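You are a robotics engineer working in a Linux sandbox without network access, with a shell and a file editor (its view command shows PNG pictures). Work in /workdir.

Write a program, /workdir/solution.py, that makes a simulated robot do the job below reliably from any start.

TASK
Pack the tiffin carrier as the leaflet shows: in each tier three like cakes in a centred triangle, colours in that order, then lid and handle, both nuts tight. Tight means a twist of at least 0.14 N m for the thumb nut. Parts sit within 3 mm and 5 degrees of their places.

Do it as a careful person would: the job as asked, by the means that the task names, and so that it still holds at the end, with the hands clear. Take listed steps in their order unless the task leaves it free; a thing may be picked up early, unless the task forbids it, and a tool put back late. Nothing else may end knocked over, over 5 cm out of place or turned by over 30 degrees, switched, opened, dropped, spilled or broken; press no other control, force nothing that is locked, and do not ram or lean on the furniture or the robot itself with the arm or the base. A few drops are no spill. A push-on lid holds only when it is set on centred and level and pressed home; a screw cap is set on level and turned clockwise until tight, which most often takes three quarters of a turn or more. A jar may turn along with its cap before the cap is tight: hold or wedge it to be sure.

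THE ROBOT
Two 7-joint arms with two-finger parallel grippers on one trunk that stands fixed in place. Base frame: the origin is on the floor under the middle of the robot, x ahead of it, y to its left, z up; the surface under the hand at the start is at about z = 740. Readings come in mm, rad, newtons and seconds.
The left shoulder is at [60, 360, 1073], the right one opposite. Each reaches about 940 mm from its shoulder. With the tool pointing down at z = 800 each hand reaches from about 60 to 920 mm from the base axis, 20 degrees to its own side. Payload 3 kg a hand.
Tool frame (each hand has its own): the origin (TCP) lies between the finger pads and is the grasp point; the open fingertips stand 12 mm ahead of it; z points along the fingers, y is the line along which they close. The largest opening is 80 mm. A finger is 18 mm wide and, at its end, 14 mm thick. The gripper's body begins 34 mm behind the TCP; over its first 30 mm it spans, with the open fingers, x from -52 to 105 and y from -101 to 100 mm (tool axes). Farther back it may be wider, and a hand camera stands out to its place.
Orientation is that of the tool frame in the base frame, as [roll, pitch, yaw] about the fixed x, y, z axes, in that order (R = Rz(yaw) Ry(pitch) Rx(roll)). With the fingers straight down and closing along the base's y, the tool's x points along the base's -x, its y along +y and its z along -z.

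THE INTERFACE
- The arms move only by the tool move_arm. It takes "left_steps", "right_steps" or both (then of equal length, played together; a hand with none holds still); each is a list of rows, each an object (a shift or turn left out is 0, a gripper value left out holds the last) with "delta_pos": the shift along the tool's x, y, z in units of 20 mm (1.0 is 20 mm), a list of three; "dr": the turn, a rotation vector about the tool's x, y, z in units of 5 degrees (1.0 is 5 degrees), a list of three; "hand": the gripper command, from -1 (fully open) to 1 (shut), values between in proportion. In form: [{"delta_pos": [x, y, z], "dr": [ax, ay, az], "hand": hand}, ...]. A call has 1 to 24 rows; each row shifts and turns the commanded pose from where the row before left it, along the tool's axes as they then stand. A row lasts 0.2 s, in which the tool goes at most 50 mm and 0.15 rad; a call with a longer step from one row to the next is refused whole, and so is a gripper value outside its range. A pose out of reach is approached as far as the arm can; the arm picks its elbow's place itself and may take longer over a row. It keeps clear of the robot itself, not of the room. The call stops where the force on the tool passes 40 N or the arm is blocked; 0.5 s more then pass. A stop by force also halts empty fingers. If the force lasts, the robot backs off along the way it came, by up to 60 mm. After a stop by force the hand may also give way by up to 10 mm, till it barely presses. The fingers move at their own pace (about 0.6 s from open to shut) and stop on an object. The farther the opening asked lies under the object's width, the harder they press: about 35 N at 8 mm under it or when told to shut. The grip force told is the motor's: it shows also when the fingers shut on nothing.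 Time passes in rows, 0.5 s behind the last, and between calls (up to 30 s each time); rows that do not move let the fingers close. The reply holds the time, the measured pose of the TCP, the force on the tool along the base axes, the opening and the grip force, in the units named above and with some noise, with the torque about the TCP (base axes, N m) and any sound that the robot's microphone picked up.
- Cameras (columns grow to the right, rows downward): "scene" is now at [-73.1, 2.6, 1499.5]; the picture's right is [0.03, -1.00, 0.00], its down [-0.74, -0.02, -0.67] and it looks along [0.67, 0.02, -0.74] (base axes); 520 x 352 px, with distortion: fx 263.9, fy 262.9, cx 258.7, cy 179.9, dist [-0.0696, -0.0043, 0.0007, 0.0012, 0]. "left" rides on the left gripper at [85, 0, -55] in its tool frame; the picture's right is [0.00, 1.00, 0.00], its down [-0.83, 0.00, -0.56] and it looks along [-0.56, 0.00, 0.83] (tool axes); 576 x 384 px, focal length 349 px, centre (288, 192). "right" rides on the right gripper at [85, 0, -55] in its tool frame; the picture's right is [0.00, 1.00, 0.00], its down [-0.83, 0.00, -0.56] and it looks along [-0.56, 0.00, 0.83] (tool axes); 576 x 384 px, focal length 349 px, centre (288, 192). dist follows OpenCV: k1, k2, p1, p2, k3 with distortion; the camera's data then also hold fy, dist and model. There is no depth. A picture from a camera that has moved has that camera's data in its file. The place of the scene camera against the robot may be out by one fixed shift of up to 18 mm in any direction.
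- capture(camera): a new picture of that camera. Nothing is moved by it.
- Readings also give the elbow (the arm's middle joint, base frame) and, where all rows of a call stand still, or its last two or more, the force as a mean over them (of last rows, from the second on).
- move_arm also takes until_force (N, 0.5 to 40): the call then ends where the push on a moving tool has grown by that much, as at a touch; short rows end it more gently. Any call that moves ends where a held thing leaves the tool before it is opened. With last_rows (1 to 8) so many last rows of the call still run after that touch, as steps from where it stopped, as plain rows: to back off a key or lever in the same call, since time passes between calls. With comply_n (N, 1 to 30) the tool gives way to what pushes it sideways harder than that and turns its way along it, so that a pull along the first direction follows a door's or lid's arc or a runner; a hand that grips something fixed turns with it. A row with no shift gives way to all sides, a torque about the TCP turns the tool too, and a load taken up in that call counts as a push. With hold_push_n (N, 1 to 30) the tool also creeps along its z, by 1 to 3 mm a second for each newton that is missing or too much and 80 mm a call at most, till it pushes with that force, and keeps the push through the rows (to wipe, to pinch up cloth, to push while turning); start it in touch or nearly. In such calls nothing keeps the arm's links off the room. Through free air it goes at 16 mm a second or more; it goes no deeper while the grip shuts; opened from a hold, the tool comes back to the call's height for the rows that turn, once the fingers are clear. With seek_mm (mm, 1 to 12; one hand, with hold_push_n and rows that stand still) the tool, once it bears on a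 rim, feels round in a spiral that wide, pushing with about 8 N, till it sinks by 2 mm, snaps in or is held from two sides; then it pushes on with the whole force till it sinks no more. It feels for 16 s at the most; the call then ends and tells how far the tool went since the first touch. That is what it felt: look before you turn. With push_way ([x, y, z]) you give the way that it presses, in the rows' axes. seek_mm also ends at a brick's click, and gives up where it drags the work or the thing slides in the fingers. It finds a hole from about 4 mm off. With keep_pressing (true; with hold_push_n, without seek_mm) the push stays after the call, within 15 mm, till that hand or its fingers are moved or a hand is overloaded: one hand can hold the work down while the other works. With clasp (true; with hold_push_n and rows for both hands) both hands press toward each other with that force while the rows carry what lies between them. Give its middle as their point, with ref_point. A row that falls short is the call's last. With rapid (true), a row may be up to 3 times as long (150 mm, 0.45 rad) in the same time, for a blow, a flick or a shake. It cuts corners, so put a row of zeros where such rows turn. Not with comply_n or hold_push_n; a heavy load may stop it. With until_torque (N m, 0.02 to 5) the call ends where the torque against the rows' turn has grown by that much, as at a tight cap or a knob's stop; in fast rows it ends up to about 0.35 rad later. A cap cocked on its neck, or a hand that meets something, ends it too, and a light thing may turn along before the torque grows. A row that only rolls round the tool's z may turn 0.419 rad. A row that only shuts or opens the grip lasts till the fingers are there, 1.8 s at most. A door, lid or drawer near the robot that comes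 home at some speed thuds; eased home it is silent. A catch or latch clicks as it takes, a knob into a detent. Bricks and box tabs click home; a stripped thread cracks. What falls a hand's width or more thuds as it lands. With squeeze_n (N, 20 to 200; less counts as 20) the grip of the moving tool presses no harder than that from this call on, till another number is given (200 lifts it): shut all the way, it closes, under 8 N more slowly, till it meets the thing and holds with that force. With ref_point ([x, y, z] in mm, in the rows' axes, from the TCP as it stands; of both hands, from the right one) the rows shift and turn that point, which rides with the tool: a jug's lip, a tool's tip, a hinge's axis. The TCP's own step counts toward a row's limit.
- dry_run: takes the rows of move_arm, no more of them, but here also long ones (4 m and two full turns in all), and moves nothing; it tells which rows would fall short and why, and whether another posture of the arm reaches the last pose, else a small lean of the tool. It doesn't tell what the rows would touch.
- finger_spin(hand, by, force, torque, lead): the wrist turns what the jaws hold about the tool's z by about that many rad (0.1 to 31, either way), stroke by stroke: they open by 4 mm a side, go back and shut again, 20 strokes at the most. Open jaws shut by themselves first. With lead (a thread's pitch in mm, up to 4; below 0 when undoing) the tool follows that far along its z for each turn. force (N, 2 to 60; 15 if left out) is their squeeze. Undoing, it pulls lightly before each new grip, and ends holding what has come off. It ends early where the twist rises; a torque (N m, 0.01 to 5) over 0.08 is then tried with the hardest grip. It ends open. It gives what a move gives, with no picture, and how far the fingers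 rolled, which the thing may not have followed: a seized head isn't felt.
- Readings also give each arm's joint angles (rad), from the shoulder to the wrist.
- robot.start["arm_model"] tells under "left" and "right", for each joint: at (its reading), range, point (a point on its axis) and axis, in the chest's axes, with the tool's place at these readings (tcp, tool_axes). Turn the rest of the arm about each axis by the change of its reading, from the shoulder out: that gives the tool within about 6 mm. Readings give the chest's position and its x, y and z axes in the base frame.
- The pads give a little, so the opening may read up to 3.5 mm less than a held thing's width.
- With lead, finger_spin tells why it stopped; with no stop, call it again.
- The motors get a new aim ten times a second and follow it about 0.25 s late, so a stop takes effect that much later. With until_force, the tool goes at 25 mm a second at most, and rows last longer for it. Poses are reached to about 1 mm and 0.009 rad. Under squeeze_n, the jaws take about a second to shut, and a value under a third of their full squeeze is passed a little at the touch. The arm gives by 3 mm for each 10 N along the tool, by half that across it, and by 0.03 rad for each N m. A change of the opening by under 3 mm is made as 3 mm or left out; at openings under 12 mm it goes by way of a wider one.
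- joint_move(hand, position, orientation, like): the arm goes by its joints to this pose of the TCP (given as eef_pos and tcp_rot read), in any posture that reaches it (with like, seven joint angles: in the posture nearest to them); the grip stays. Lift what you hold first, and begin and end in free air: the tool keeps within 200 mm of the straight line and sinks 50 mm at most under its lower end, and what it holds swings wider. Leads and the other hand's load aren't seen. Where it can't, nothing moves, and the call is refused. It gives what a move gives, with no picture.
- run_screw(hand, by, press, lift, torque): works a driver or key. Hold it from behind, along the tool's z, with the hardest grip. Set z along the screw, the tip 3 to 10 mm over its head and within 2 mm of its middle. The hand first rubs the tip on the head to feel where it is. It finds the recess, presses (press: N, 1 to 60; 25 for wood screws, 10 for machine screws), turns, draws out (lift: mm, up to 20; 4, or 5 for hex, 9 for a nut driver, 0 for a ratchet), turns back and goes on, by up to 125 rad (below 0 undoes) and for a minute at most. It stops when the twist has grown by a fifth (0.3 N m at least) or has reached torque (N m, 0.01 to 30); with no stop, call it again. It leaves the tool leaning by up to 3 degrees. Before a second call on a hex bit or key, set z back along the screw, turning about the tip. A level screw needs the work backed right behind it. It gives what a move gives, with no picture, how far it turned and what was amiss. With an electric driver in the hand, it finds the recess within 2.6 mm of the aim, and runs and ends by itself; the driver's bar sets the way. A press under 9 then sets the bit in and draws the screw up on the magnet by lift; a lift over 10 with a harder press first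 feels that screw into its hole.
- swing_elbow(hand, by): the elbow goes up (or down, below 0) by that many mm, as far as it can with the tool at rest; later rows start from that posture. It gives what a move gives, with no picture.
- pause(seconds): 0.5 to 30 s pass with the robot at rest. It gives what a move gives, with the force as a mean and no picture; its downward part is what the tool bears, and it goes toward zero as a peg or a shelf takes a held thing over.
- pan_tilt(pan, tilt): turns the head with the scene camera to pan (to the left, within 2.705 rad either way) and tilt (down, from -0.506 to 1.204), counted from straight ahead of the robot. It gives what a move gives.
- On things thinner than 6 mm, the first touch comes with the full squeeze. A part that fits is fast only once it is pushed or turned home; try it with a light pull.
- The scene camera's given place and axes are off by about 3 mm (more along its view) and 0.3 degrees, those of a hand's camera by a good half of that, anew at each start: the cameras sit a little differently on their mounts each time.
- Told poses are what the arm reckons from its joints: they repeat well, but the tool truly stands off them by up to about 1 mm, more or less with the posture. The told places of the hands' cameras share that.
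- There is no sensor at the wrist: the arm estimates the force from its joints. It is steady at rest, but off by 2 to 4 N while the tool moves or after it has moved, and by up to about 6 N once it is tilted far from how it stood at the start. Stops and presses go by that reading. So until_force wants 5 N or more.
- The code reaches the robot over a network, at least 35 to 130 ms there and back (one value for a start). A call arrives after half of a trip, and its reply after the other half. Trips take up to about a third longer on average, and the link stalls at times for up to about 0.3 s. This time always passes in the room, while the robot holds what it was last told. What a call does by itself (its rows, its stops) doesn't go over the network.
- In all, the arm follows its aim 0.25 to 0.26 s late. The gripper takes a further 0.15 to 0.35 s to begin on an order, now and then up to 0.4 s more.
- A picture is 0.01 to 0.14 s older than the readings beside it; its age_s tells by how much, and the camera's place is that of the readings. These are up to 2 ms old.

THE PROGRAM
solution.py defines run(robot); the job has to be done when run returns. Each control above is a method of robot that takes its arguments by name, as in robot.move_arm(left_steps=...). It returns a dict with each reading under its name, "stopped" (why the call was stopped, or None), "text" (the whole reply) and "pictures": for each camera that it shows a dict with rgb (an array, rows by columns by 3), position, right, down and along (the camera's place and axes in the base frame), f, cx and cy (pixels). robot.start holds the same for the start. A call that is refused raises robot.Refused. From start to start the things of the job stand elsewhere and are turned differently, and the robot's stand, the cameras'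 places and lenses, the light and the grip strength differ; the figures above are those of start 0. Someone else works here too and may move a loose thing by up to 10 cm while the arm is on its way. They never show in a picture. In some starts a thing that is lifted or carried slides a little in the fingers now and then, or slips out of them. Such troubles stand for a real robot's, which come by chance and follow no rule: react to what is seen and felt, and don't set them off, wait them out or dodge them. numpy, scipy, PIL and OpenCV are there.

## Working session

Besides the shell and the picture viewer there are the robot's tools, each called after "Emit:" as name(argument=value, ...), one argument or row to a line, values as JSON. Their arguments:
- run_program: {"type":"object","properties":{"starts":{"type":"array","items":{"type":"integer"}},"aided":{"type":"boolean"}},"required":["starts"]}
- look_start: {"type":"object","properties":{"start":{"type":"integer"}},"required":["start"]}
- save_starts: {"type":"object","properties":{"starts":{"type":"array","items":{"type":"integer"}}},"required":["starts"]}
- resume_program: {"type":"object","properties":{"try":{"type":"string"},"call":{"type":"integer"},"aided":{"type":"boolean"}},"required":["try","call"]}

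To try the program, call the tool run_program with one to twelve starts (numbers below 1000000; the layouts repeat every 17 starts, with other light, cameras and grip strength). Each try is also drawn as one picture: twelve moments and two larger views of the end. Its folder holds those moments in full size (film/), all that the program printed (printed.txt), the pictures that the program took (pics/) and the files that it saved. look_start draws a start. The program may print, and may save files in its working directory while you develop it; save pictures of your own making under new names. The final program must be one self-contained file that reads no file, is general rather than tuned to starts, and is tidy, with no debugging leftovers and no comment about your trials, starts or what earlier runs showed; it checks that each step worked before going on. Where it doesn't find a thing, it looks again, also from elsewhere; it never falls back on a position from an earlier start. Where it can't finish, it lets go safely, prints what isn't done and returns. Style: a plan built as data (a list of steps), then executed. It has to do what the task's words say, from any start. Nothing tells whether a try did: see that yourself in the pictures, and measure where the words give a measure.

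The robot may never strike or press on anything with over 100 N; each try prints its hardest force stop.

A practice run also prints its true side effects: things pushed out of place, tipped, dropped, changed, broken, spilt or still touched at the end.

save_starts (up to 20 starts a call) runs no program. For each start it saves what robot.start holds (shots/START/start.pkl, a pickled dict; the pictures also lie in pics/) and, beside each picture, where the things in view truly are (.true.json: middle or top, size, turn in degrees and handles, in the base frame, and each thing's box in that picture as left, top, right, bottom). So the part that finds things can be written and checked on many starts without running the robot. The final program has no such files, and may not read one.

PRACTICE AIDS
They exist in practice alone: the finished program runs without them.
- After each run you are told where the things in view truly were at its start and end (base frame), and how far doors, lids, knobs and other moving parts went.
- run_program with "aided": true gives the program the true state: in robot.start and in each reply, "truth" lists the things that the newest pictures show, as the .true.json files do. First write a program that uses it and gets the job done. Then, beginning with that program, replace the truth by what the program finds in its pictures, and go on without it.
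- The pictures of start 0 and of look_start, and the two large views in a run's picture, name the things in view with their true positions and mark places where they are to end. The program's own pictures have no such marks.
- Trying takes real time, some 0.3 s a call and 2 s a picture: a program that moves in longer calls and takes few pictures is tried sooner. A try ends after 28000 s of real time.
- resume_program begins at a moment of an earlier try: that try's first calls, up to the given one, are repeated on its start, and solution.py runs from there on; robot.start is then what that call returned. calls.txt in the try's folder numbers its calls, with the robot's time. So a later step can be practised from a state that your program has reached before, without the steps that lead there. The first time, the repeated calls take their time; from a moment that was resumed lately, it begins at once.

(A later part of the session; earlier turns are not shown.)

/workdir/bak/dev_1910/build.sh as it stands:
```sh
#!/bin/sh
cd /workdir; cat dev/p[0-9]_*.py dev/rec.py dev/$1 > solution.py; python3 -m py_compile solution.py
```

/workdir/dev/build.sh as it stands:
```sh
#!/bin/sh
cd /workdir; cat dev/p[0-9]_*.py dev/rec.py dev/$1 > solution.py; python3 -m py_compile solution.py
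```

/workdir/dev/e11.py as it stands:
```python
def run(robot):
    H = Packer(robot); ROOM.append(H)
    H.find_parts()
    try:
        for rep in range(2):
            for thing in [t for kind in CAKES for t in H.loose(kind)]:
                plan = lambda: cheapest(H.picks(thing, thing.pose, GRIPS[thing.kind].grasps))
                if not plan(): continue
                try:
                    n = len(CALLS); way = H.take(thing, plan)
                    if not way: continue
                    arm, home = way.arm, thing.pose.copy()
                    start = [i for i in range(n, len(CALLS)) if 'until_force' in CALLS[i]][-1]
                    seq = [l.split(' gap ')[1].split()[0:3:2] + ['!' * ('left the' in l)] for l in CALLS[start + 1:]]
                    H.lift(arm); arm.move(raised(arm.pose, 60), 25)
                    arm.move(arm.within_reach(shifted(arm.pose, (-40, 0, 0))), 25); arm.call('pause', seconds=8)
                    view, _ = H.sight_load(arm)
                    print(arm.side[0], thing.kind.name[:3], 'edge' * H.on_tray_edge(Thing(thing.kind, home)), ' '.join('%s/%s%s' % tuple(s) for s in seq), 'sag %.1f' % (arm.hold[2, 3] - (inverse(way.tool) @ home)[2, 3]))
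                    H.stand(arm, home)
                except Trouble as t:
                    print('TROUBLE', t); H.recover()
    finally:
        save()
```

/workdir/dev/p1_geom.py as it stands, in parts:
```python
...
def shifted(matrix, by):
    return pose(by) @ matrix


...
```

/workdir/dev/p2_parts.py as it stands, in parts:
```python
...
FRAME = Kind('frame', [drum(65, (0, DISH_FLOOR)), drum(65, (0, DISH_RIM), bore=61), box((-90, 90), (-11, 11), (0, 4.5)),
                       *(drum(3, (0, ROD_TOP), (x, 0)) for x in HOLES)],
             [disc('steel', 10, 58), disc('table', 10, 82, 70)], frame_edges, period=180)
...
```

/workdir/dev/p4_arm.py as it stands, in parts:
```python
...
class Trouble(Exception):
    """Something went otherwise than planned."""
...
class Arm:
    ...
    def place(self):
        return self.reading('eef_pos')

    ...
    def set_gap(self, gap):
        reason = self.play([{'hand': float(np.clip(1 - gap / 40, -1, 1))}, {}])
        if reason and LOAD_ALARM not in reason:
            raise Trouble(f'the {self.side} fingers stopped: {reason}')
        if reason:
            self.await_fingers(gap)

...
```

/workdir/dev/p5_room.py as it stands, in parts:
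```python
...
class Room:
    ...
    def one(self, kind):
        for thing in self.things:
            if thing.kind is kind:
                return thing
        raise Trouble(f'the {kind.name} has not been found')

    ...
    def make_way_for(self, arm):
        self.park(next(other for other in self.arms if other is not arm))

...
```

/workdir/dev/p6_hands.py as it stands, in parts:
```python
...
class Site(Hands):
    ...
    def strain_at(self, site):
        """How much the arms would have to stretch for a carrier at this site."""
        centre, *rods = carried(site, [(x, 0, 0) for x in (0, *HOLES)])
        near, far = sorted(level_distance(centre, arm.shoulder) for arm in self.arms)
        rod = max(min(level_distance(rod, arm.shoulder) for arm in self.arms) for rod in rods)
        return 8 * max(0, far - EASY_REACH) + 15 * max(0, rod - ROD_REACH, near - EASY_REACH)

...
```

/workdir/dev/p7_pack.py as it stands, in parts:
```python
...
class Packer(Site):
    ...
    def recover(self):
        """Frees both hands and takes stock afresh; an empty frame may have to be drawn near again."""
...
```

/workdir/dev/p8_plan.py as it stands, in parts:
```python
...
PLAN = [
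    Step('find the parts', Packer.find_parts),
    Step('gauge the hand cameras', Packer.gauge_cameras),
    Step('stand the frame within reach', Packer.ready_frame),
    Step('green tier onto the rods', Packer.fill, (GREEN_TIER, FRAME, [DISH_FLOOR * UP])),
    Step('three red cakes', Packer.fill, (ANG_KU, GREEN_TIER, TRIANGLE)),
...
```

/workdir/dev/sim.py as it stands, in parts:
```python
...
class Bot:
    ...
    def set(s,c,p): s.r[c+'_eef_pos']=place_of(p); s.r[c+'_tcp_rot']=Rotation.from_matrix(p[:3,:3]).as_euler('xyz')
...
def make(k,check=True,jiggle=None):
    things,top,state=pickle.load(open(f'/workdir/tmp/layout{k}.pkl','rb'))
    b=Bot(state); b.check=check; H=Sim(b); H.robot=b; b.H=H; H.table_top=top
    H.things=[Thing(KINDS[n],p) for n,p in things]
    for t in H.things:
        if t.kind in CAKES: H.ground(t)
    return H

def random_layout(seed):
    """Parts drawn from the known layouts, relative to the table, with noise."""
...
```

Emit:
run_program(
  starts=[32,33,58,27],
  aided=true,
)

```text
start 32: the program crashed; ended at 65 s after 38 calls; force stops 0; side effects: tingkat red1 is still touched; picture: runs/062_start32/film.png
truly, at the start (base frame, mm): tiffin frame middle [740.0, 0.0, 830.0], turned -90.0 degrees; tiffin tier middle [823.0, 195.0, 763.0], turned 165.0 degrees; ang ku cake middle [860.0, -105.0, 751.0], turned 153.0 degrees; ang ku cake middle [544.0, -36.0, 751.0], turned -144.0 degrees; ang ku cake middle [529.0, -129.0, 751.0], turned -88.0 degrees; tiffin tier middle [838.0, -274.0, 763.0], turned -98.0 degrees; pandan cup cake middle [772.0, -140.0, 751.0], turned 100.0 degrees; pandan cup cake middle [590.0, -449.0, 756.0], turned -21.0 degrees; pandan cup cake middle [708.0, -458.0, 754.0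], turned -119.0 degrees; tiffin tier middle [713.0, 437.0, 763.0], turned -42.0 degrees; apam cake middle [661.0, -163.0, 759.0], turned -55.0 degrees; apam cake middle [518.0, -194.0, 753.0], turned 67.0 degrees; apam cake middle [657.0, -282.0, 759.0], turned 88.0 degrees; tiffin lid middle [604.0, 230.0, 755.0], turned -91.0 degrees; tiffin handle middle [624.0, 51.0, 762.0], turned -77.0 degrees; thumb nut middle [874.0, 340.0, 747.0], turned -157.0 degrees
truly, at the end (base frame, mm): tiffin frame middle [740.0, 0.0, 830.0], turned -90.0 degrees; tiffin tier middle [823.0, 195.0, 763.0], turned 165.0 degrees; ang ku cake middle [860.0, -105.0, 751.0], turned 153.0 degrees; ang ku cake middle [504.0, -36.0, 836.0], turned -144.0 degrees; ang ku cake middle [529.0, -129.0, 751.0], turned -88.0 degrees; tiffin tier middle [838.0, -274.0, 763.0], turned -98.0 degrees; pandan cup cake middle [590.0, -449.0, 756.0], turned -21.0 degrees; pandan cup cake middle [708.0, -458.0, 754.0], turned -119.0 degrees; tiffin tier middle [713.0, 437.0, 763.0], turned -42.0 degrees; apam cake middle [661.0, -163.0, 759.0], turned -55.0 degrees; apam cake middle [518.0, -194.0, 753.0], turned 67.0 degrees; apam cake middle [657.0, -282.0, 759.0], turned 88.0 degrees; tiffin lid middle [604.0, 230.0, 755.0], turned -91.0 degrees; tiffin handle middle [624.0, 51.0, 762.0], turned -77.0 degrees; thumb nut middle [874.0, 340.0, 747.0], turned -157.0 degrees; thumb nut middle [829.0, -433.0, 747.0], turned 63.0 degrees
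Traceback (most recent call last):
  File "solution.py", line 1978, in run
    print(arm.side[0], thing.kind.name[:3], 'edge' * H.on_tray_edge(Thing(thing.kind, home)), ' '.join('%s/%s%s' % tuple(s) for s in seq), 'sag %.1f' % (arm.hold[2, 3] - (inverse(way.tool) @ home)[2, 3]))
                                            ~~~~~~~^~~~~~~~~~~~~~~~~~~~~~~~~~~~~~~~~~~~~~~~~
TypeError: can't multiply sequence by non-int of type 'numpy.bool'

start 33: the program crashed; ended at 75 s after 44 calls; force stops 0; side effects: tingkat red1 is still touched; picture: runs/062_start33/film.png
truly, at the start (base frame, mm): tiffin frame middle [602.0, 39.0, 830.0], turned -86.0 degrees; tiffin tier middle [655.0, 278.0, 763.0], turned -113.0 degrees; ang ku cake middle [737.0, -30.0, 751.0], turned -54.0 degrees; ang ku cake middle [518.0, -226.0, 757.0], turned 19.0 degrees; ang ku cake middle [545.0, -499.0, 751.0], turned -48.0 degrees; tiffin tier middle [685.0, -176.0, 763.0], turned 104.0 degrees; pandan cup cake middle [537.0, -290.0, 757.0], turned 164.0 degrees; pandan cup cake middle [612.0, -407.0, 751.0], turned 73.0 degrees; pandan cup cake middle [474.0, -79.0, 757.0], turned 119.0 degrees; tiffin tier middle [435.0, 445.0, 763.0], turned 15.0 degrees; apam cake middle [398.0, -397.0, 757.0], turned 41.0 degrees; apam cake middle [376.0, -63.0, 753.0], turned -58.0 degrees; apam cake middle [656.0, -332.0, 753.0], turned 41.0 degrees; tiffin lid middle [474.0, 246.0, 755.0], turned -88.0 degrees; tiffin handle middle [445.0, 67.0, 762.0], turned 50.0 degrees; thumb nut middle [813.0, 286.0, 747.0], turned -99.0 degrees
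truly, at the end (base frame, mm): tiffin frame middle [602.0, 39.0, 830.0], turned -86.0 degrees; tiffin tier middle [655.0, 278.0, 763.0], turned -113.0 degrees; ang ku cake middle [737.0, -30.0, 751.0], turned -54.0 degrees; ang ku cake middle [478.0, -226.0, 842.0], turned 19.0 degrees; ang ku cake middle [545.0, -499.0, 751.0], turned -48.0 degrees; tiffin tier middle [685.0, -176.0, 763.0], turned 104.0 degrees; pandan cup cake middle [537.0, -290.0, 757.0], turned 164.0 degrees; pandan cup cake middle [474.0, -79.0, 757.0], turned 119.0 degrees; tiffin tier middle [435.0, 445.0, 763.0], turned 15.0 degrees; apam cake middle [398.0, -397.0, 757.0], turned 41.0 degrees; apam cake middle [376.0, -63.0, 753.0], turned -58.0 degrees; tiffin lid middle [474.0, 246.0, 755.0], turned -88.0 degrees; tiffin handle middle [445.0, 67.0, 762.0], turned 50.0 degrees; thumb nut middle [813.0, 286.0, 747.0], turned -99.0 degrees; kuih board middle [475.0, -235.0, 743.0], turned -90.0 degrees
Traceback (most recent call last):
  File "solution.py", line 1978, in run
    print(arm.side[0], thing.kind.name[:3], 'edge' * H.on_tray_edge(Thing(thing.kind, home)), ' '.join('%s/%s%s' % tuple(s) for s in seq), 'sag %.1f' % (arm.hold[2, 3] - (inverse(way.tool) @ home)[2, 3]))
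                                            ~~~~~~~^~~~~~~~~~~~~~~~~~~~~~~~~~~~~~~~~~~~~~~~~
TypeError: can't multiply sequence by non-int of type 'numpy.bool'

start 58: the program crashed; ended at 69 s after 39 calls; force stops 0; side effects: tingkat red0 is still touched; picture: runs/062_start58/film.png
truly, at the start (base frame, mm): tiffin frame middle [708.0, 15.0, 830.0], turned -5.0 degrees; tiffin tier middle [683.0, 197.0, 763.0], turned -177.0 degrees; ang ku cake middle [529.0, -157.0, 757.0], turned 79.0 degrees; ang ku cake middle [723.0, -342.0, 751.0], turned 35.0 degrees; ang ku cake middle [417.0, -227.0, 751.0], turned 75.0 degrees; tiffin tier middle [755.0, -192.0, 763.0], turned 175.0 degrees; pandan cup cake middle [431.0, -337.0, 751.0], turned -153.0 degrees; pandan cup cake middle [443.0, -40.0, 751.0], turned -3.0 degrees; pandan cup cake middle [496.0, -307.0, 757.0], turned -69.0 degrees; tiffin tier middle [569.0, 528.0, 763.0], turned -27.0 degrees; apam cake middle [582.0, -262.0, 759.0], turned -163.0 degrees; apam cake middle [676.0, -418.0, 753.0], turned 179.0 degrees; apam cake middle [498.0, -399.0, 759.0], turned -59.0 degrees; tiffin lid middle [482.0, 315.0, 755.0], turned -171.0 degrees; tiffin handle middle [491.0, 104.0, 762.0], turned 92.0 degrees; thumb nut middle [784.0, 300.0, 747.0], turned 82.0 degrees
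truly, at the end (base frame, mm): tiffin frame middle [708.0, 15.0, 830.0], turned -5.0 degrees; tiffin tier middle [683.0, 197.0, 763.0], turned -177.0 degrees; ang ku cake middle [490.0, -157.0, 842.0], turned 79.0 degrees; ang ku cake middle [417.0, -227.0, 751.0], turned 75.0 degrees; tiffin tier middle [755.0, -192.0, 763.0], turned 175.0 degrees; pandan cup cake middle [431.0, -337.0, 751.0], turned -153.0 degrees; pandan cup cake middle [443.0, -40.0, 751.0], turned -3.0 degrees; pandan cup cake middle [496.0, -307.0, 757.0], turned -69.0 degrees; tiffin tier middle [569.0, 528.0, 763.0], turned -27.0 degrees; apam cake middle [582.0, -262.0, 759.0], turned -163.0 degrees; apam cake middle [676.0, -418.0, 753.0], turned 179.0 degrees; apam cake middle [498.0, -399.0, 759.0], turned -59.0 degrees; tiffin lid middle [482.0, 315.0, 755.0], turned -171.0 degrees; tiffin handle middle [491.0, 104.0, 762.0], turned 92.0 degrees; thumb nut middle [784.0, 300.0, 747.0], turned 82.0 degrees; kuih board middle [525.0, -235.0, 743.0], turned -90.0 degrees
Traceback (most recent call last):
  File "solution.py", line 1978, in run
    print(arm.side[0], thing.kind.name[:3], 'edge' * H.on_tray_edge(Thing(thing.kind, home)), ' '.join('%s/%s%s' % tuple(s) for s in seq), 'sag %.1f' % (arm.hold[2, 3] - (inverse(way.tool) @ home)[2, 3]))
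                                            ~~~~~~~^~~~~~~~~~~~~~~~~~~~~~~~~~~~~~~~~~~~~~~~~
TypeError: can't multiply sequence by non-int of type 'numpy.bool'

start 27: the program crashed; ended at 66 s after 38 calls; force stops 0; side effects: tingkat red1 is still touched; picture: runs/062_start27/film.png
truly, at the start (base frame, mm): tiffin frame middle [690.0, 0.0, 830.0], turned -90.0 degrees; tiffin tier middle [732.0, 205.0, 763.0], turned -79.0 degrees; ang ku cake middle [488.0, 74.0, 751.0], turned 17.0 degrees; ang ku cake middle [483.0, -264.0, 755.0], turned 113.0 degrees; ang ku cake middle [711.0, -441.0, 751.0], turned 69.0 degrees; tiffin tier middle [853.0, -197.0, 763.0], turned 11.0 degrees; pandan cup cake middle [508.0, -1.0, 751.0], turned 67.0 degrees; pandan cup cake middle [556.0, -468.0, 751.0], turned 6.0 degrees; pandan cup cake middle [536.0, -358.0, 757.0], turned 92.0 degrees; tiffin tier middle [617.0, 417.0, 763.0], turned 172.0 degrees; apam cake middle [604.0, -130.0, 759.0], turned -117.0 degrees; apam cake middle [585.0, -231.0, 759.0], turned 79.0 degrees; apam cake middle [491.0, -100.0, 753.0], turned 76.0 degrees; tiffin lid middle [537.0, 181.0, 755.0], turned -87.0 degrees; tiffin handle middle [582.0, 7.0, 762.0], turned -81.0 degrees; thumb nut middle [836.0, 373.0, 747.0], turned 163.0 degrees
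truly, at the end (base frame, mm): tiffin frame middle [690.0, 0.0, 830.0], turned -90.0 degrees; tiffin tier middle [732.0, 205.0, 763.0], turned -79.0 degrees; ang ku cake middle [488.0, 74.0, 751.0], turned 17.0 degrees; ang ku cake middle [444.0, -264.0, 840.0], turned 112.0 degrees; tiffin tier middle [853.0, -197.0, 763.0], turned 11.0 degrees; pandan cup cake middle [508.0, -1.0, 751.0], turned 67.0 degrees; pandan cup cake middle [536.0, -358.0, 757.0], turned 92.0 degrees; tiffin tier middle [617.0, 417.0, 763.0], turned 172.0 degrees; apam cake middle [604.0, -130.0, 759.0], turned -117.0 degrees; apam cake middle [585.0, -231.0, 759.0], turned 79.0 degrees; apam cake middle [491.0, -100.0, 753.0], turned 76.0 degrees; tiffin lid middle [537.0, 181.0, 755.0], turned -87.0 degrees; tiffin handle middle [582.0, 7.0, 762.0], turned -81.0 degrees; thumb nut middle [836.0, 373.0, 747.0], turned 163.0 degrees; kuih board middle [560.0, -284.0, 743.0], turned -92.0 degrees
Traceback (most recent call last):
  File "solution.py", line 1978, in run
    print(arm.side[0], thing.kind.name[:3], 'edge' * H.on_tray_edge(Thing(thing.kind, home)), ' '.join('%s/%s%s' % tuple(s) for s in seq), 'sag %.1f' % (arm.hold[2, 3] - (inverse(way.tool) @ home)[2, 3]))
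                                            ~~~~~~~^~~~~~~~~~~~~~~~~~~~~~~~~~~~~~~~~~~~~~~~~
TypeError: can't multiply sequence by non-int of type 'numpy.bool'
```

```bash
cd /workdir; for d in runs/062*; do echo $d; cat $d/printed.txt | sed 's/ 4[0-9]\.[0-9]\/0\.[0-9]//g; s/ 5[0-9]\.[0-9]\/0\.[0-9]//g' | cut -c1-260; done
```

```text
runs/062_start27
Traceback (most recent call last):
  File "solution.py", line 1978, in run
    print(arm.side[0], thing.kind.name[:3], 'edge' * H.on_tray_edge(Thing(thing.kind, home)), ' '.join('%s/%s%s' % tuple(s) for s in seq), 'sag %.1f' % (arm.hold[2, 3] - (inverse(way.tool) @ home)[2, 3]))
                                            ~~~~~~~^~~~~~~~~~~~~~~~~~~~~~~~~~~~~~~~~~~~~~~~~
TypeError: can't multiply sequence by non-int of type 'numpy.bool'
runs/062_start32
Traceback (most recent call last):
  File "solution.py", line 1978, in run
    print(arm.side[0], thing.kind.name[:3], 'edge' * H.on_tray_edge(Thing(thing.kind, home)), ' '.join('%s/%s%s' % tuple(s) for s in seq), 'sag %.1f' % (arm.hold[2, 3] - (inverse(way.tool) @ home)[2, 3]))
                                            ~~~~~~~^~~~~~~~~~~~~~~~~~~~~~~~~~~~~~~~~~~~~~~~~
TypeError: can't multiply sequence by non-int of type 'numpy.bool'
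runs/062_start33
Traceback (most recent call last):
  File "solution.py", line 1978, in run
    print(arm.side[0], thing.kind.name[:3], 'edge' * H.on_tray_edge(Thing(thing.kind, home)), ' '.join('%s/%s%s' % tuple(s) for s in seq), 'sag %.1f' % (arm.hold[2, 3] - (inverse(way.tool) @ home)[2, 3]))
                                            ~~~~~~~^~~~~~~~~~~~~~~~~~~~~~~~~~~~~~~~~~~~~~~~~
TypeError: can't multiply sequence by non-int of type 'numpy.bool'
runs/062_start58
Traceback (most recent call last):
  File "solution.py", line 1978, in run
    print(arm.side[0], thing.kind.name[:3], 'edge' * H.on_tray_edge(Thing(thing.kind, home)), ' '.join('%s/%s%s' % tuple(s) for s in seq), 'sag %.1f' % (arm.hold[2, 3] - (inverse(way.tool) @ home)[2, 3]))
                                            ~~~~~~~^~~~~~~~~~~~~~~~~~~~~~~~~~~~~~~~~~~~~~~~~
TypeError: can't multiply sequence by non-int of type 'numpy.bool'
```

```bash
cd /workdir; sed -i "s/'edge' \* H.on_tray_edge(Thing(thing.kind, home))/'edge' * int(H.on_tray_edge(Thing(thing.kind, home)))/; s/H.stand(arm, home)/H.stand(arm, raised(home, 2 * int(H.on_tray_edge(Thing(thing.kind, home)))))/" dev/e11.py; sh dev/build.sh e11.py
cat > tmp/t83.py <<'E'
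"""stress: python3 t83.py "[(layout,seed),...]" """
exec(open('/workdir/dev/sim.py').read())
import traceback
class Rough(Sim):
    def find_parts(s):
        for arm in s.arms: s.make_way_for(arm); arm.set_gap(80)
    def close_on(s,arm,thing,tool):
        s.takes+=1
        if s.takes in s.bad: s.robot.events.append('*'); raise Trouble('injected')
        super().close_on(arm,thing,tool)
def note(*a): pass
TAG=['']
for k,seed in eval(sys.argv[1]):
    H=make(k,False) if k<17 else random_layout(k); H.robot.check=False; H.__class__=Rough; g=np.random.default_rng([k,seed]); H.takes=0
    H.bad={int(g.integers(1,7))} if seed else set()
    H.chance=np.random.default_rng([k,seed,1])
    for t in H.things:
        if seed and t.kind.edges: t.pose=shifted(t.pose,(*g.normal(0,1.5,2),0))
    t0=time.time(); msg='ok'; tr=[]
    for step in PLAN[1:]:
        for setbacks in range(4):
            try:
                if setbacks: H.recover()
                step.action(H,*step.arguments); break
            except Trouble as e:
                if 'injected' not in str(e): H.robot.events.append('<%s>'%e)
        else: msg='FAIL '+step.name; break
    f=H.one(FRAME)
    print((k,seed),msg,'%.0fs cpu %.0fs'%(H.robot.r['time'],time.time()-t0),'site',f.place[:2].astype(int),'strain %.0f'%H.strain_at(f.pose),' '.join(H.robot.events),flush=True)
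    if msg!='ok': pickle.dump([(t.kind.name,t.pose,t in H.packed) for t in H.things],open(f'/workdir/tmp/fail{k}.pkl','wb'))
E
cat > tmp/sim3.sh <<'E'
export OMP_NUM_THREADS=1 OPENBLAS_NUM_THREADS=1; cd /workdir; (python3 tmp/t83.py "list($1)[::2]" > tmp/$2a.txt 2>&1 &  python3 tmp/t83.py "list($1)[1::2]" > tmp/$2b.txt 2>&1; wait)
E
cat > tmp/show3.sh <<'E'
cat /workdir/tmp/$1a.txt /workdir/tmp/$1b.txt | sed "s/np.float64//g; s/  */ /g; s/\[ /[/g; s/there is no way to fetch the/NOWAY/g; s/_tier/T/g; s/_cake/C/g; s/thumb_//g" | cut -c1-${2:-300}
E
nohup sh tmp/sim3.sh "[(k,1) for k in range(17)]+[(k,0) for k in range(17,41)]" base > /dev/null 2>&1 &
```

```text
(no output)
```

Emit:
run_program(
  starts=[32,33,58],
  aided=true,
)

```text
start 32: the program ran to its end; ended at 837 s after 509 calls; force stops 0; side effects: none; picture: runs/063_start32/film.png
truly, at the start (base frame, mm): tiffin frame middle [740.0, 0.0, 830.0], turned -90.0 degrees; tiffin tier middle [823.0, 195.0, 763.0], turned 165.0 degrees; ang ku cake middle [860.0, -105.0, 751.0], turned 153.0 degrees; ang ku cake middle [544.0, -36.0, 751.0], turned -144.0 degrees; ang ku cake middle [529.0, -129.0, 751.0], turned -88.0 degrees; tiffin tier middle [838.0, -274.0, 763.0], turned -98.0 degrees; pandan cup cake middle [772.0, -140.0, 751.0], turned 100.0 degrees; pandan cup cake middle [590.0, -449.0, 756.0], turned -21.0 degrees; pandan cup cake middle [708.0, -458.0, 754.0], turned -119.0 degrees; tiffin tier middle [713.0, 437.0, 763.0], turned -42.0 degrees; apam cake middle [661.0, -163.0, 759.0], turned -55.0 degrees; apam cake middle [518.0, -194.0, 753.0], turned 67.0 degrees; apam cake middle [657.0, -282.0, 759.0], turned 88.0 degrees; tiffin lid middle [604.0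, 230.0, 755.0], turned -91.0 degrees; tiffin handle middle [624.0, 51.0, 762.0], turned -77.0 degrees; thumb nut middle [874.0, 340.0, 747.0], turned -157.0 degrees
truly, at the end (base frame, mm): tiffin frame middle [740.0, 0.0, 830.0], turned -90.0 degrees; tiffin tier middle [823.0, 195.0, 763.0], turned 165.0 degrees; ang ku cake middle [860.0, -105.0, 751.0], turned 153.0 degrees; ang ku cake middle [544.0, -36.0, 751.0], turned -145.0 degrees; ang ku cake middle [528.0, -128.0, 751.0], turned -88.0 degrees; tiffin tier middle [838.0, -274.0, 763.0], turned -98.0 degrees; pandan cup cake middle [771.0, -140.0, 751.0], turned 99.0 degrees; pandan cup cake middle [590.0, -450.0, 756.0], turned -21.0 degrees; pandan cup cake middle [709.0, -457.0, 754.0], turned -120.0 degrees; tiffin tier middle [713.0, 437.0, 763.0], turned -42.0 degrees; apam cake middle [661.0, -163.0, 759.0], turned -53.0 degrees; apam cake middle [518.0, -194.0, 753.0], turned 68.0 degrees; apam cake middle [594.0, -282.0, 759.0], turned 92.0 degrees; tiffin lid middle [604.0, 230.0, 755.0], turned -91.0 degrees; tiffin handle middle [624.0, 51.0, 762.0], turned -77.0 degrees; thumb nut middle [874.0, 340.0, 747.0], turned -157.0 degrees
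r red  43.9/0.1 37.9/0.1 35.1/0.7 35.1/0.2 35.2/0.4 35.2/0.3 43.2/0.1 37.2/0.1 34.4/1.4 34.4/0.8 34.4/1.1 34.4/0.8 sag -0.4
r red  43.9/0.1 37.9/0.1 35.2/1.1! 35.2/0.7 35.2/0.9 35.2/0.9 sag -0.1
r gre edge 43.9/0.0 37.9/0.0 35.2/1.3 35.2/0.9 35.2/1.5 35.2/0.5 sag -0.8
r gre edge 43.9/0.0 38.1/0.3 34.9/3.0! 34.9/3.0 34.9/3.3 34.9/2.6 sag 0.1
r gre  51.9/0.0 43.9/0.2 37.9/0.1 35.1/0.8 35.1/1.0 35.1/0.5 35.1/0.8 sag -1.5
r yel  43.9/0.0 37.9/0.0 35.2/0.7 35.2/0.6 35.2/0.1 35.2/0.6 43.2/0.1 37.2/0.0 34.5/0.7 34.5/0.8 34.5/1.0 34.5/0.9 sag 0.0
r yel  43.9/0.1 37.9/0.1 35.2/0.3 35.2/0.4 35.2/0.6 35.2/0.7 43.2/0.0 37.2/0.0 34.6/0.7! 34.6/1.5 34.6/1.4 34.6/1.3 sag -1.3
r yel  44.5/0.1 37.6/0.0 34.9/0.9 34.9/0.8 34.9/1.0 34.9/1.3 sag -0.4
r red  44.9/0.1 37.9/0.1 34.9/0.8 34.9/1.2 34.9/0.9 34.9/0.5 sag -1.0
r red  43.9/0.0 37.9/0.0 35.2/1.1! 35.2/1.1 35.2/1.2 35.2/0.6 sag -0.1
r gre edge 43.9/0.0 37.9/0.1 35.2/0.1 35.2/0.8 35.2/0.5 35.2/0.7 sag -1.6
r gre edge 43.9/0.1 38.1/0.0 34.9/2.4 34.9/2.4 34.9/2.7 34.9/3.0 sag -0.9
r gre  43.9/0.0 37.9/0.0 35.1/0.8 35.1/0.3 35.1/0.6 35.1/0.9 43.0/0.0 37.0/0.1 34.5/0.9! 34.5/1.4 34.5/1.2 34.5/1.0 sag -1.4
r yel  43.9/0.1 37.9/0.1 35.2/0.2 35.2/1.1 35.2/0.3 35.2/0.7 sag -0.5
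r yel  52.0/0.1 43.9/0.0 37.9/0.2 35.2/0.8 35.2/0.7 35.2/0.9 35.2/1.0 sag -0.4
r yel  43.9/0.1 37.9/0.0 35.2/0.6 35.2/1.0 35.2/1.1 35.2/0.9 sag -0.1

start 33: the program ran to its end; ended at 965 s after 604 calls; force stops 0; side effects: none; picture: runs/063_start33/film.png
truly, at the start (base frame, mm): tiffin frame middle [602.0, 39.0, 830.0], turned -86.0 degrees; tiffin tier middle [655.0, 278.0, 763.0], turned -113.0 degrees; ang ku cake middle [737.0, -30.0, 751.0], turned -54.0 degrees; ang ku cake middle [518.0, -226.0, 757.0], turned 19.0 degrees; ang ku cake middle [545.0, -499.0, 751.0], turned -48.0 degrees; tiffin tier middle [685.0, -176.0, 763.0], turned 104.0 degrees; pandan cup cake middle [537.0, -290.0, 757.0], turned 164.0 degrees; pandan cup cake middle [612.0, -407.0, 751.0], turned 73.0 degrees; pandan cup cake middle [474.0, -79.0, 757.0], turned 119.0 degrees; tiffin tier middle [435.0, 445.0, 763.0], turned 15.0 degrees; apam cake middle [398.0, -397.0, 757.0], turned 41.0 degrees; apam cake middle [376.0, -63.0, 753.0], turned -58.0 degrees; apam cake middle [656.0, -332.0, 753.0], turned 41.0 degrees; tiffin lid middle [474.0, 246.0, 755.0], turned -88.0 degrees; tiffin handle middle [445.0, 67.0, 762.0], turned 50.0 degrees; thumb nut middle [813.0, 286.0, 747.0], turned -99.0 degrees
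truly, at the end (base frame, mm): tiffin frame middle [599.0, 35.0, 830.0], turned -92.0 degrees; tiffin tier middle [655.0, 278.0, 763.0], turned -113.0 degrees; ang ku cake middle [737.0, -27.0, 751.0], turned -56.0 degrees; ang ku cake middle [517.0, -225.0, 757.0], turned 18.0 degrees; ang ku cake middle [544.0, -497.0, 751.0], turned -47.0 degrees; tiffin tier middle [685.0, -176.0, 763.0], turned 104.0 degrees; pandan cup cake middle [536.0, -287.0, 757.0], turned 164.0 degrees; pandan cup cake middle [610.0, -406.0, 751.0], turned 75.0 degrees; pandan cup cake middle [470.0, -78.0, 757.0], turned 122.0 degrees; tiffin tier middle [435.0, 445.0, 763.0], turned 15.0 degrees; apam cake middle [397.0, -395.0, 757.0], turned 42.0 degrees; apam cake middle [374.0, -64.0, 753.0], turned -57.0 degrees; apam cake middle [655.0, -331.0, 753.0], turned 39.0 degrees; tiffin lid middle [474.0, 246.0, 755.0], turned -88.0 degrees; tiffin handle middle [445.0, 67.0, 762.0], turned 50.0 degrees; thumb nut middle [813.0, 286.0, 747.0], turned -99.0 degrees
r red  44.0/0.1 38.0/0.0 35.2/0.8 35.2/0.3 35.2/0.8 35.2/0.7 43.2/0.1 37.2/0.1 34.8/1.0! 34.8/0.5 34.8/1.1 34.8/0.9 sag 0.4
r red  44.8/0.1 37.8/0.1 35.0/0.4 35.0/1.0 35.0/0.9 35.0/1.5 sag 0.5
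r red  52.0/0.1 44.0/0.0 38.0/0.0 35.5/1.0! 35.2/0.6 35.2/0.6 35.2/0.2 43.2/0.0 37.2/0.1 34.8/1.1! 34.8/2.2 34.8/1.2 34.8/0.8 sag -3.4
r gre edge 51.8/0.0 44.8/0.1 37.8/0.1 35.2/1.1! 35.2/1.2 35.2/1.0 35.2/1.1 sag -1.8
r gre  44.0/0.0 38.0/0.0 35.2/0.5 35.2/0.3 35.2/0.3 35.2/0.0 43.2/0.0 37.2/0.0 34.5/0.4 34.5/0.6 34.5/0.7 34.5/0.3 42.5/0.0 36.5/0.1 34.0/1.0! 34.0/1.1 34.0/0.9 34.0/1.1 sag -1.4
r gre  52.0/0.0 45.0/0.1 38.0/0.0 35.2/0.8 35.2/0.5 35.2/0.8 35.0/0.9 sag -0.9
r yel edge 52.0/0.0 44.0/0.1 38.0/0.0 35.2/0.3 35.2/0.9 35.2/0.9 35.2/0.7 sag 2.3
r yel  44.0/0.1 38.0/0.0 35.2/0.5 35.2/0.6 35.2/0.9 35.2/1.1 sag -0.8
r yel  44.0/0.1 38.0/0.1 35.2/0.7 35.2/0.3 35.2/0.5 35.2/0.9 43.2/0.0 37.2/0.1 34.8/0.8! 34.5/0.7 34.5/1.1 34.5/0.8 sag -1.8
r red  51.5/0.0 44.5/0.1 37.5/0.0 35.0/0.5 35.0/1.1 35.0/0.9 35.0/0.5 sag 1.3
r red  52.0/0.0 52.0/0.0 52.0/0.1 45.0/0.0 38.0/0.1 35.2/0.5 35.0/0.4 35.0/0.5 35.0/0.5 43.0/0.0 37.0/0.1 34.5/0.7! 34.5/0.6 34.5/0.6 34.5/0.8 sag 0.9
r red  44.0/0.2 38.0/0.0 35.5/1.0 35.2/0.9 35.2/0.8 35.2/0.6 sag -3.9
r gre edge 44.0/0.1 38.0/0.0 35.2/0.3 35.2/0.8 35.2/0.2 35.2/0.6 43.2/0.0 37.2/0.1 34.8/0.8! 34.8/1.1 34.8/1.3 34.8/1.0 sag -1.1
r gre  51.8/0.1 44.8/0.1 37.8/0.2 35.0/0.4 35.0/0.2 35.0/0.6 35.0/0.3 44.0/0.0 37.0/0.0 34.5/1.7 34.2/1.1 34.2/1.0 34.2/0.9 sag -1.7
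r gre  44.0/0.0 38.0/0.0 35.2/0.5 35.2/0.5 35.2/0.4 35.2/0.8 43.2/0.0 37.2/0.1 34.8/1.2! 34.5/1.3 34.5/0.7 34.8/0.9 sag -0.2
r yel edge 51.5/0.0 44.5/0.0 37.5/0.1 35.0/1.0! 35.0/0.3 35.0/0.7 35.0/0.4 44.0/0.1 37.0/0.1 34.5/0.8! 34.5/1.6 34.5/1.0 34.5/1.0 sag -1.2
r yel  44.0/0.0 38.0/0.1 35.2/0.7 35.2/0.9 35.2/0.8 35.2/1.1 sag -0.9
r yel  44.0/0.1 38.0/0.0 35.2/0.5 35.2/0.7 35.2/0.5 35.2/0.2 43.2/0.1 37.2/0.0 34.5/0.7 34.5/0.2 34.5/1.0 34.5/1.2 sag -1.0

start 58: the program ran to its end; ended at 947 s after 592 calls; force stops 0; side effects: none; picture: runs/063_start58/film.png
truly, at the start (base frame, mm): tiffin frame middle [708.0, 15.0, 830.0], turned -5.0 degrees; tiffin tier middle [683.0, 197.0, 763.0], turned -177.0 degrees; ang ku cake middle [529.0, -157.0, 757.0], turned 79.0 degrees; ang ku cake middle [723.0, -342.0, 751.0], turned 35.0 degrees; ang ku cake middle [417.0, -227.0, 751.0], turned 75.0 degrees; tiffin tier middle [755.0, -192.0, 763.0], turned 175.0 degrees; pandan cup cake middle [431.0, -337.0, 751.0], turned -153.0 degrees; pandan cup cake middle [443.0, -40.0, 751.0], turned -3.0 degrees; pandan cup cake middle [496.0, -307.0, 757.0], turned -69.0 degrees; tiffin tier middle [569.0, 528.0, 763.0], turned -27.0 degrees; apam cake middle [582.0, -262.0, 759.0], turned -163.0 degrees; apam cake middle [676.0, -418.0, 753.0], turned 179.0 degrees; apam cake middle [498.0, -399.0, 759.0], turned -59.0 degrees; tiffin lid middle [482.0, 315.0, 755.0], turned -171.0 degrees; tiffin handle middle [491.0, 104.0, 762.0], turned 92.0 degrees; thumb nut middle [784.0, 300.0, 747.0], turned 82.0 degrees
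truly, at the end (base frame, mm): tiffin frame middle [708.0, 15.0, 830.0], turned -5.0 degrees; tiffin tier middle [683.0, 197.0, 763.0], turned -177.0 degrees; ang ku cake middle [529.0, -157.0, 757.0], turned 80.0 degrees; ang ku cake middle [724.0, -342.0, 751.0], turned 35.0 degrees; ang ku cake middle [417.0, -227.0, 751.0], turned 75.0 degrees; tiffin tier middle [755.0, -192.0, 763.0], turned 175.0 degrees; pandan cup cake middle [431.0, -337.0, 751.0], turned -154.0 degrees; pandan cup cake middle [443.0, -40.0, 751.0], turned -3.0 degrees; pandan cup cake middle [495.0, -307.0, 757.0], turned -69.0 degrees; tiffin tier middle [569.0, 528.0, 763.0], turned -27.0 degrees; apam cake middle [582.0, -262.0, 759.0], turned -164.0 degrees; apam cake middle [675.0, -418.0, 753.0], turned 179.0 degrees; apam cake middle [498.0, -398.0, 759.0], turned -60.0 degrees; tiffin lid middle [482.0, 315.0, 755.0], turned -171.0 degrees; tiffin handle middle [491.0, 104.0, 762.0], turned 92.0 degrees; thumb nut middle [784.0, 300.0, 747.0], turned 82.0 degrees
r red  44.1/0.0 38.0/0.1 35.3/0.8 35.3/0.7 35.3/0.7 35.3/0.4 43.3/0.0 37.2/0.2 34.8/0.9! 34.8/0.7 34.8/0.8 34.8/1.1 sag 1.3
r red  44.6/0.0 37.6/0.1 35.0/1.0 35.0/0.9 35.0/0.8 35.0/0.9 sag 1.0
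r red  44.1/0.1 38.0/0.0 35.1/0.3 35.1/0.0 35.1/0.3 35.1/0.2 43.1/0.0 37.2/0.1 34.6/0.4 34.6/0.0 34.6/0.8 34.6/0.1 42.6/0.0 36.5/0.1 34.0/1.1! 34.0/0.3 34.0/1.0 34.0/0.5 42.0/0.0 35.9/0.0 33.8/1.4 33.6/1.3 33.6/1.2 33.6/1.1 sag 0.5
r gre  44.6/0.1 38.6/0.0 35.9/0.4 35.7/0.6 35.7/0.3 35.7/0.3 43.9/0.1 36.9/0.2 33.1/3.3! 35.1/4.7 34.8/1.0 34.8/1.3 sag 0.9
r gre  44.8/0.1 37.8/0.0 35.0/0.2 35.0/0.7 35.0/0.8 35.0/0.1 44.1/0.0 37.0/0.1 34.4/1.2 34.4/0.9 34.4/1.0 34.4/0.9 sag 0.8
r gre  44.1/0.1 38.0/0.1 35.3/0.5 35.3/1.0 35.3/0.8 35.3/0.6 sag -0.2
r yel edge 44.1/0.0 38.0/0.1 35.3/0.4 35.3/0.4 35.3/0.3 35.3/0.8 43.3/0.0 37.2/0.1 34.8/0.9 34.8/1.4 34.8/0.4 34.8/0.8 sag 1.0
r yel  44.6/0.1 37.6/0.0 35.1/1.1 35.0/1.0 35.0/0.6 35.0/0.9 sag 1.2
r yel  43.9/0.1 37.8/0.0 35.1/0.6 35.1/0.6 35.1/0.1 35.1/0.6 43.1/0.1 37.2/0.0 34.6/1.4 34.6/1.3 34.6/0.9 34.6/0.7 sag 1.7
r red  44.6/0.1 38.6/0.1 35.7/0.1 35.7/0.8 35.7/0.1 35.7/0.5 43.7/0.0 37.6/0.1 35.1/0.6 35.1/0.0 35.1/0.7 35.1/0.5 43.1/0.2 36.3/0.0 33.8/1.3! 33.8/1.4 33.8/1.8 33.8/0.7 sag 1.1
r red  44.8/0.0 37.8/0.0 35.3/1.1 35.3/1.1 35.3/1.0 35.3/1.2 sag 1.1
r red  52.1/0.2 44.1/0.1 38.0/0.2 35.3/0.9 35.3/1.0 35.3/0.7 35.3/0.2 sag 0.8
r gre  44.1/0.2 38.0/0.1 35.5/0.7 35.3/0.8 35.3/1.4 35.3/0.5 sag 1.1
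r gre  44.1/0.1 38.0/0.1 35.3/0.5 35.1/0.9 35.1/0.0 35.1/0.2 43.1/0.1 37.2/0.0 34.6/0.5 34.6/1.1 34.6/0.6 34.6/0.7 sag 1.4
r gre  51.5/0.1 44.5/0.1 38.6/0.0 35.7/0.7 35.7/0.1 35.7/0.5 35.7/0.6 43.7/0.0 37.6/0.0 35.1/0.9 35.1/0.8 35.1/1.4 35.1/0.6 sag 0.1
r yel edge 44.1/0.0 38.0/0.1 35.3/0.9 35.3/0.4 35.3/0.9 35.3/0.6 sag 2.2
r yel  44.1/0.0 38.0/0.0 35.3/1.1 35.1/0.4 35.1/0.3 35.1/0.2 43.1/0.0 37.2/0.1 34.6/0.6 34.6/0.5 34.6/0.4 34.6/0.5 42.6/0.1 36.5/0.2 34.0/0.4! 33.8/0.7 33.8/0.4 33.8/1.2 sag 1.5
r yel  43.9/0.1 37.8/0.0 35.1/0.4 35.1/1.0 35.1/0.2 35.1/0.5 43.1/0.0 37.2/0.1 34.8/1.5 34.6/0.8 34.6/0.8 34.6/0.8 sag 1.1
```

```bash
cd /workdir; for d in runs/063*; do echo $d; cat $d/printed.txt | sed 's/ 4[0-9]\.[0-9]\/0\.[0-9]//g; s/ 5[0-9]\.[0-9]\/0\.[0-9]//g' | cut -c1-260; done
```

```text
runs/063_start32
r red  37.9/0.1 35.1/0.7 35.1/0.2 35.2/0.4 35.2/0.3 37.2/0.1 34.4/1.4 34.4/0.8 34.4/1.1 34.4/0.8 sag -0.4
r red  37.9/0.1 35.2/1.1! 35.2/0.7 35.2/0.9 35.2/0.9 sag -0.1
r gre edge 37.9/0.0 35.2/1.3 35.2/0.9 35.2/1.5 35.2/0.5 sag -0.8
r gre edge 38.1/0.3 34.9/3.0! 34.9/3.0 34.9/3.3 34.9/2.6 sag 0.1
r gre  37.9/0.1 35.1/0.8 35.1/1.0 35.1/0.5 35.1/0.8 sag -1.5
r yel  37.9/0.0 35.2/0.7 35.2/0.6 35.2/0.1 35.2/0.6 37.2/0.0 34.5/0.7 34.5/0.8 34.5/1.0 34.5/0.9 sag 0.0
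r yel  37.9/0.1 35.2/0.3 35.2/0.4 35.2/0.6 35.2/0.7 37.2/0.0 34.6/0.7! 34.6/1.5 34.6/1.4 34.6/1.3 sag -1.3
r yel  37.6/0.0 34.9/0.9 34.9/0.8 34.9/1.0 34.9/1.3 sag -0.4
r red  37.9/0.1 34.9/0.8 34.9/1.2 34.9/0.9 34.9/0.5 sag -1.0
r red  37.9/0.0 35.2/1.1! 35.2/1.1 35.2/1.2 35.2/0.6 sag -0.1
r gre edge 37.9/0.1 35.2/0.1 35.2/0.8 35.2/0.5 35.2/0.7 sag -1.6
r gre edge 38.1/0.0 34.9/2.4 34.9/2.4 34.9/2.7 34.9/3.0 sag -0.9
r gre  37.9/0.0 35.1/0.8 35.1/0.3 35.1/0.6 35.1/0.9 37.0/0.1 34.5/0.9! 34.5/1.4 34.5/1.2 34.5/1.0 sag -1.4
r yel  37.9/0.1 35.2/0.2 35.2/1.1 35.2/0.3 35.2/0.7 sag -0.5
r yel  37.9/0.2 35.2/0.8 35.2/0.7 35.2/0.9 35.2/1.0 sag -0.4
r yel  37.9/0.0 35.2/0.6 35.2/1.0 35.2/1.1 35.2/0.9 sag -0.1
runs/063_start33
r red  38.0/0.0 35.2/0.8 35.2/0.3 35.2/0.8 35.2/0.7 37.2/0.1 34.8/1.0! 34.8/0.5 34.8/1.1 34.8/0.9 sag 0.4
r red  37.8/0.1 35.0/0.4 35.0/1.0 35.0/0.9 35.0/1.5 sag 0.5
r red  38.0/0.0 35.5/1.0! 35.2/0.6 35.2/0.6 35.2/0.2 37.2/0.1 34.8/1.1! 34.8/2.2 34.8/1.2 34.8/0.8 sag -3.4
r gre edge 37.8/0.1 35.2/1.1! 35.2/1.2 35.2/1.0 35.2/1.1 sag -1.8
r gre  38.0/0.0 35.2/0.5 35.2/0.3 35.2/0.3 35.2/0.0 37.2/0.0 34.5/0.4 34.5/0.6 34.5/0.7 34.5/0.3 36.5/0.1 34.0/1.0! 34.0/1.1 34.0/0.9 34.0/1.1 sag -1.4
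r gre  38.0/0.0 35.2/0.8 35.2/0.5 35.2/0.8 35.0/0.9 sag -0.9
r yel edge 38.0/0.0 35.2/0.3 35.2/0.9 35.2/0.9 35.2/0.7 sag 2.3
r yel  38.0/0.0 35.2/0.5 35.2/0.6 35.2/0.9 35.2/1.1 sag -0.8
r yel  38.0/0.1 35.2/0.7 35.2/0.3 35.2/0.5 35.2/0.9 37.2/0.1 34.8/0.8! 34.5/0.7 34.5/1.1 34.5/0.8 sag -1.8
r red  37.5/0.0 35.0/0.5 35.0/1.1 35.0/0.9 35.0/0.5 sag 1.3
r red  38.0/0.1 35.2/0.5 35.0/0.4 35.0/0.5 35.0/0.5 37.0/0.1 34.5/0.7! 34.5/0.6 34.5/0.6 34.5/0.8 sag 0.9
r red  38.0/0.0 35.5/1.0 35.2/0.9 35.2/0.8 35.2/0.6 sag -3.9
r gre edge 38.0/0.0 35.2/0.3 35.2/0.8 35.2/0.2 35.2/0.6 37.2/0.1 34.8/0.8! 34.8/1.1 34.8/1.3 34.8/1.0 sag -1.1
r gre  37.8/0.2 35.0/0.4 35.0/0.2 35.0/0.6 35.0/0.3 37.0/0.0 34.5/1.7 34.2/1.1 34.2/1.0 34.2/0.9 sag -1.7
r gre  38.0/0.0 35.2/0.5 35.2/0.5 35.2/0.4 35.2/0.8 37.2/0.1 34.8/1.2! 34.5/1.3 34.5/0.7 34.8/0.9 sag -0.2
r yel edge 37.5/0.1 35.0/1.0! 35.0/0.3 35.0/0.7 35.0/0.4 37.0/0.1 34.5/0.8! 34.5/1.6 34.5/1.0 34.5/1.0 sag -1.2
r yel  38.0/0.1 35.2/0.7 35.2/0.9 35.2/0.8 35.2/1.1 sag -0.9
r yel  38.0/0.0 35.2/0.5 35.2/0.7 35.2/0.5 35.2/0.2 37.2/0.0 34.5/0.7 34.5/0.2 34.5/1.0 34.5/1.2 sag -1.0
runs/063_start58
r red  38.0/0.1 35.3/0.8 35.3/0.7 35.3/0.7 35.3/0.4 37.2/0.2 34.8/0.9! 34.8/0.7 34.8/0.8 34.8/1.1 sag 1.3
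r red  37.6/0.1 35.0/1.0 35.0/0.9 35.0/0.8 35.0/0.9 sag 1.0
r red  38.0/0.0 35.1/0.3 35.1/0.0 35.1/0.3 35.1/0.2 37.2/0.1 34.6/0.4 34.6/0.0 34.6/0.8 34.6/0.1 36.5/0.1 34.0/1.1! 34.0/0.3 34.0/1.0 34.0/0.5 35.9/0.0 33.8/1.4 33.6/1.3 33.6/1.2 33.6/1.1 sag 0.5
r gre  38.6/0.0 35.9/0.4 35.7/0.6 35.7/0.3 35.7/0.3 36.9/0.2 33.1/3.3! 35.1/4.7 34.8/1.0 34.8/1.3 sag 0.9
r gre  37.8/0.0 35.0/0.2 35.0/0.7 35.0/0.8 35.0/0.1 37.0/0.1 34.4/1.2 34.4/0.9 34.4/1.0 34.4/0.9 sag 0.8
r gre  38.0/0.1 35.3/0.5 35.3/1.0 35.3/0.8 35.3/0.6 sag -0.2
r yel edge 38.0/0.1 35.3/0.4 35.3/0.4 35.3/0.3 35.3/0.8 37.2/0.1 34.8/0.9 34.8/1.4 34.8/0.4 34.8/0.8 sag 1.0
r yel  37.6/0.0 35.1/1.1 35.0/1.0 35.0/0.6 35.0/0.9 sag 1.2
r yel  37.8/0.0 35.1/0.6 35.1/0.6 35.1/0.1 35.1/0.6 37.2/0.0 34.6/1.4 34.6/1.3 34.6/0.9 34.6/0.7 sag 1.7
r red  38.6/0.1 35.7/0.1 35.7/0.8 35.7/0.1 35.7/0.5 37.6/0.1 35.1/0.6 35.1/0.0 35.1/0.7 35.1/0.5 36.3/0.0 33.8/1.3! 33.8/1.4 33.8/1.8 33.8/0.7 sag 1.1
r red  37.8/0.0 35.3/1.1 35.3/1.1 35.3/1.0 35.3/1.2 sag 1.1
r red  38.0/0.2 35.3/0.9 35.3/1.0 35.3/0.7 35.3/0.2 sag 0.8
r gre  38.0/0.1 35.5/0.7 35.3/0.8 35.3/1.4 35.3/0.5 sag 1.1
r gre  38.0/0.1 35.3/0.5 35.1/0.9 35.1/0.0 35.1/0.2 37.2/0.0 34.6/0.5 34.6/1.1 34.6/0.6 34.6/0.7 sag 1.4
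r gre  38.6/0.0 35.7/0.7 35.7/0.1 35.7/0.5 35.7/0.6 37.6/0.0 35.1/0.9 35.1/0.8 35.1/1.4 35.1/0.6 sag 0.1
r yel edge 38.0/0.1 35.3/0.9 35.3/0.4 35.3/0.9 35.3/0.6 sag 2.2
r yel  38.0/0.0 35.3/1.1 35.1/0.4 35.1/0.3 35.1/0.2 37.2/0.1 34.6/0.6 34.6/0.5 34.6/0.4 34.6/0.5 36.5/0.2 34.0/0.4! 33.8/0.7 33.8/0.4 33.8/1.2 sag 1.5
r yel  37.8/0.0 35.1/0.4 35.1/1.0 35.1/0.2 35.1/0.5 37.2/0.1 34.8/1.5 34.6/0.8 34.6/0.8 34.6/0.8 sag 1.1
```

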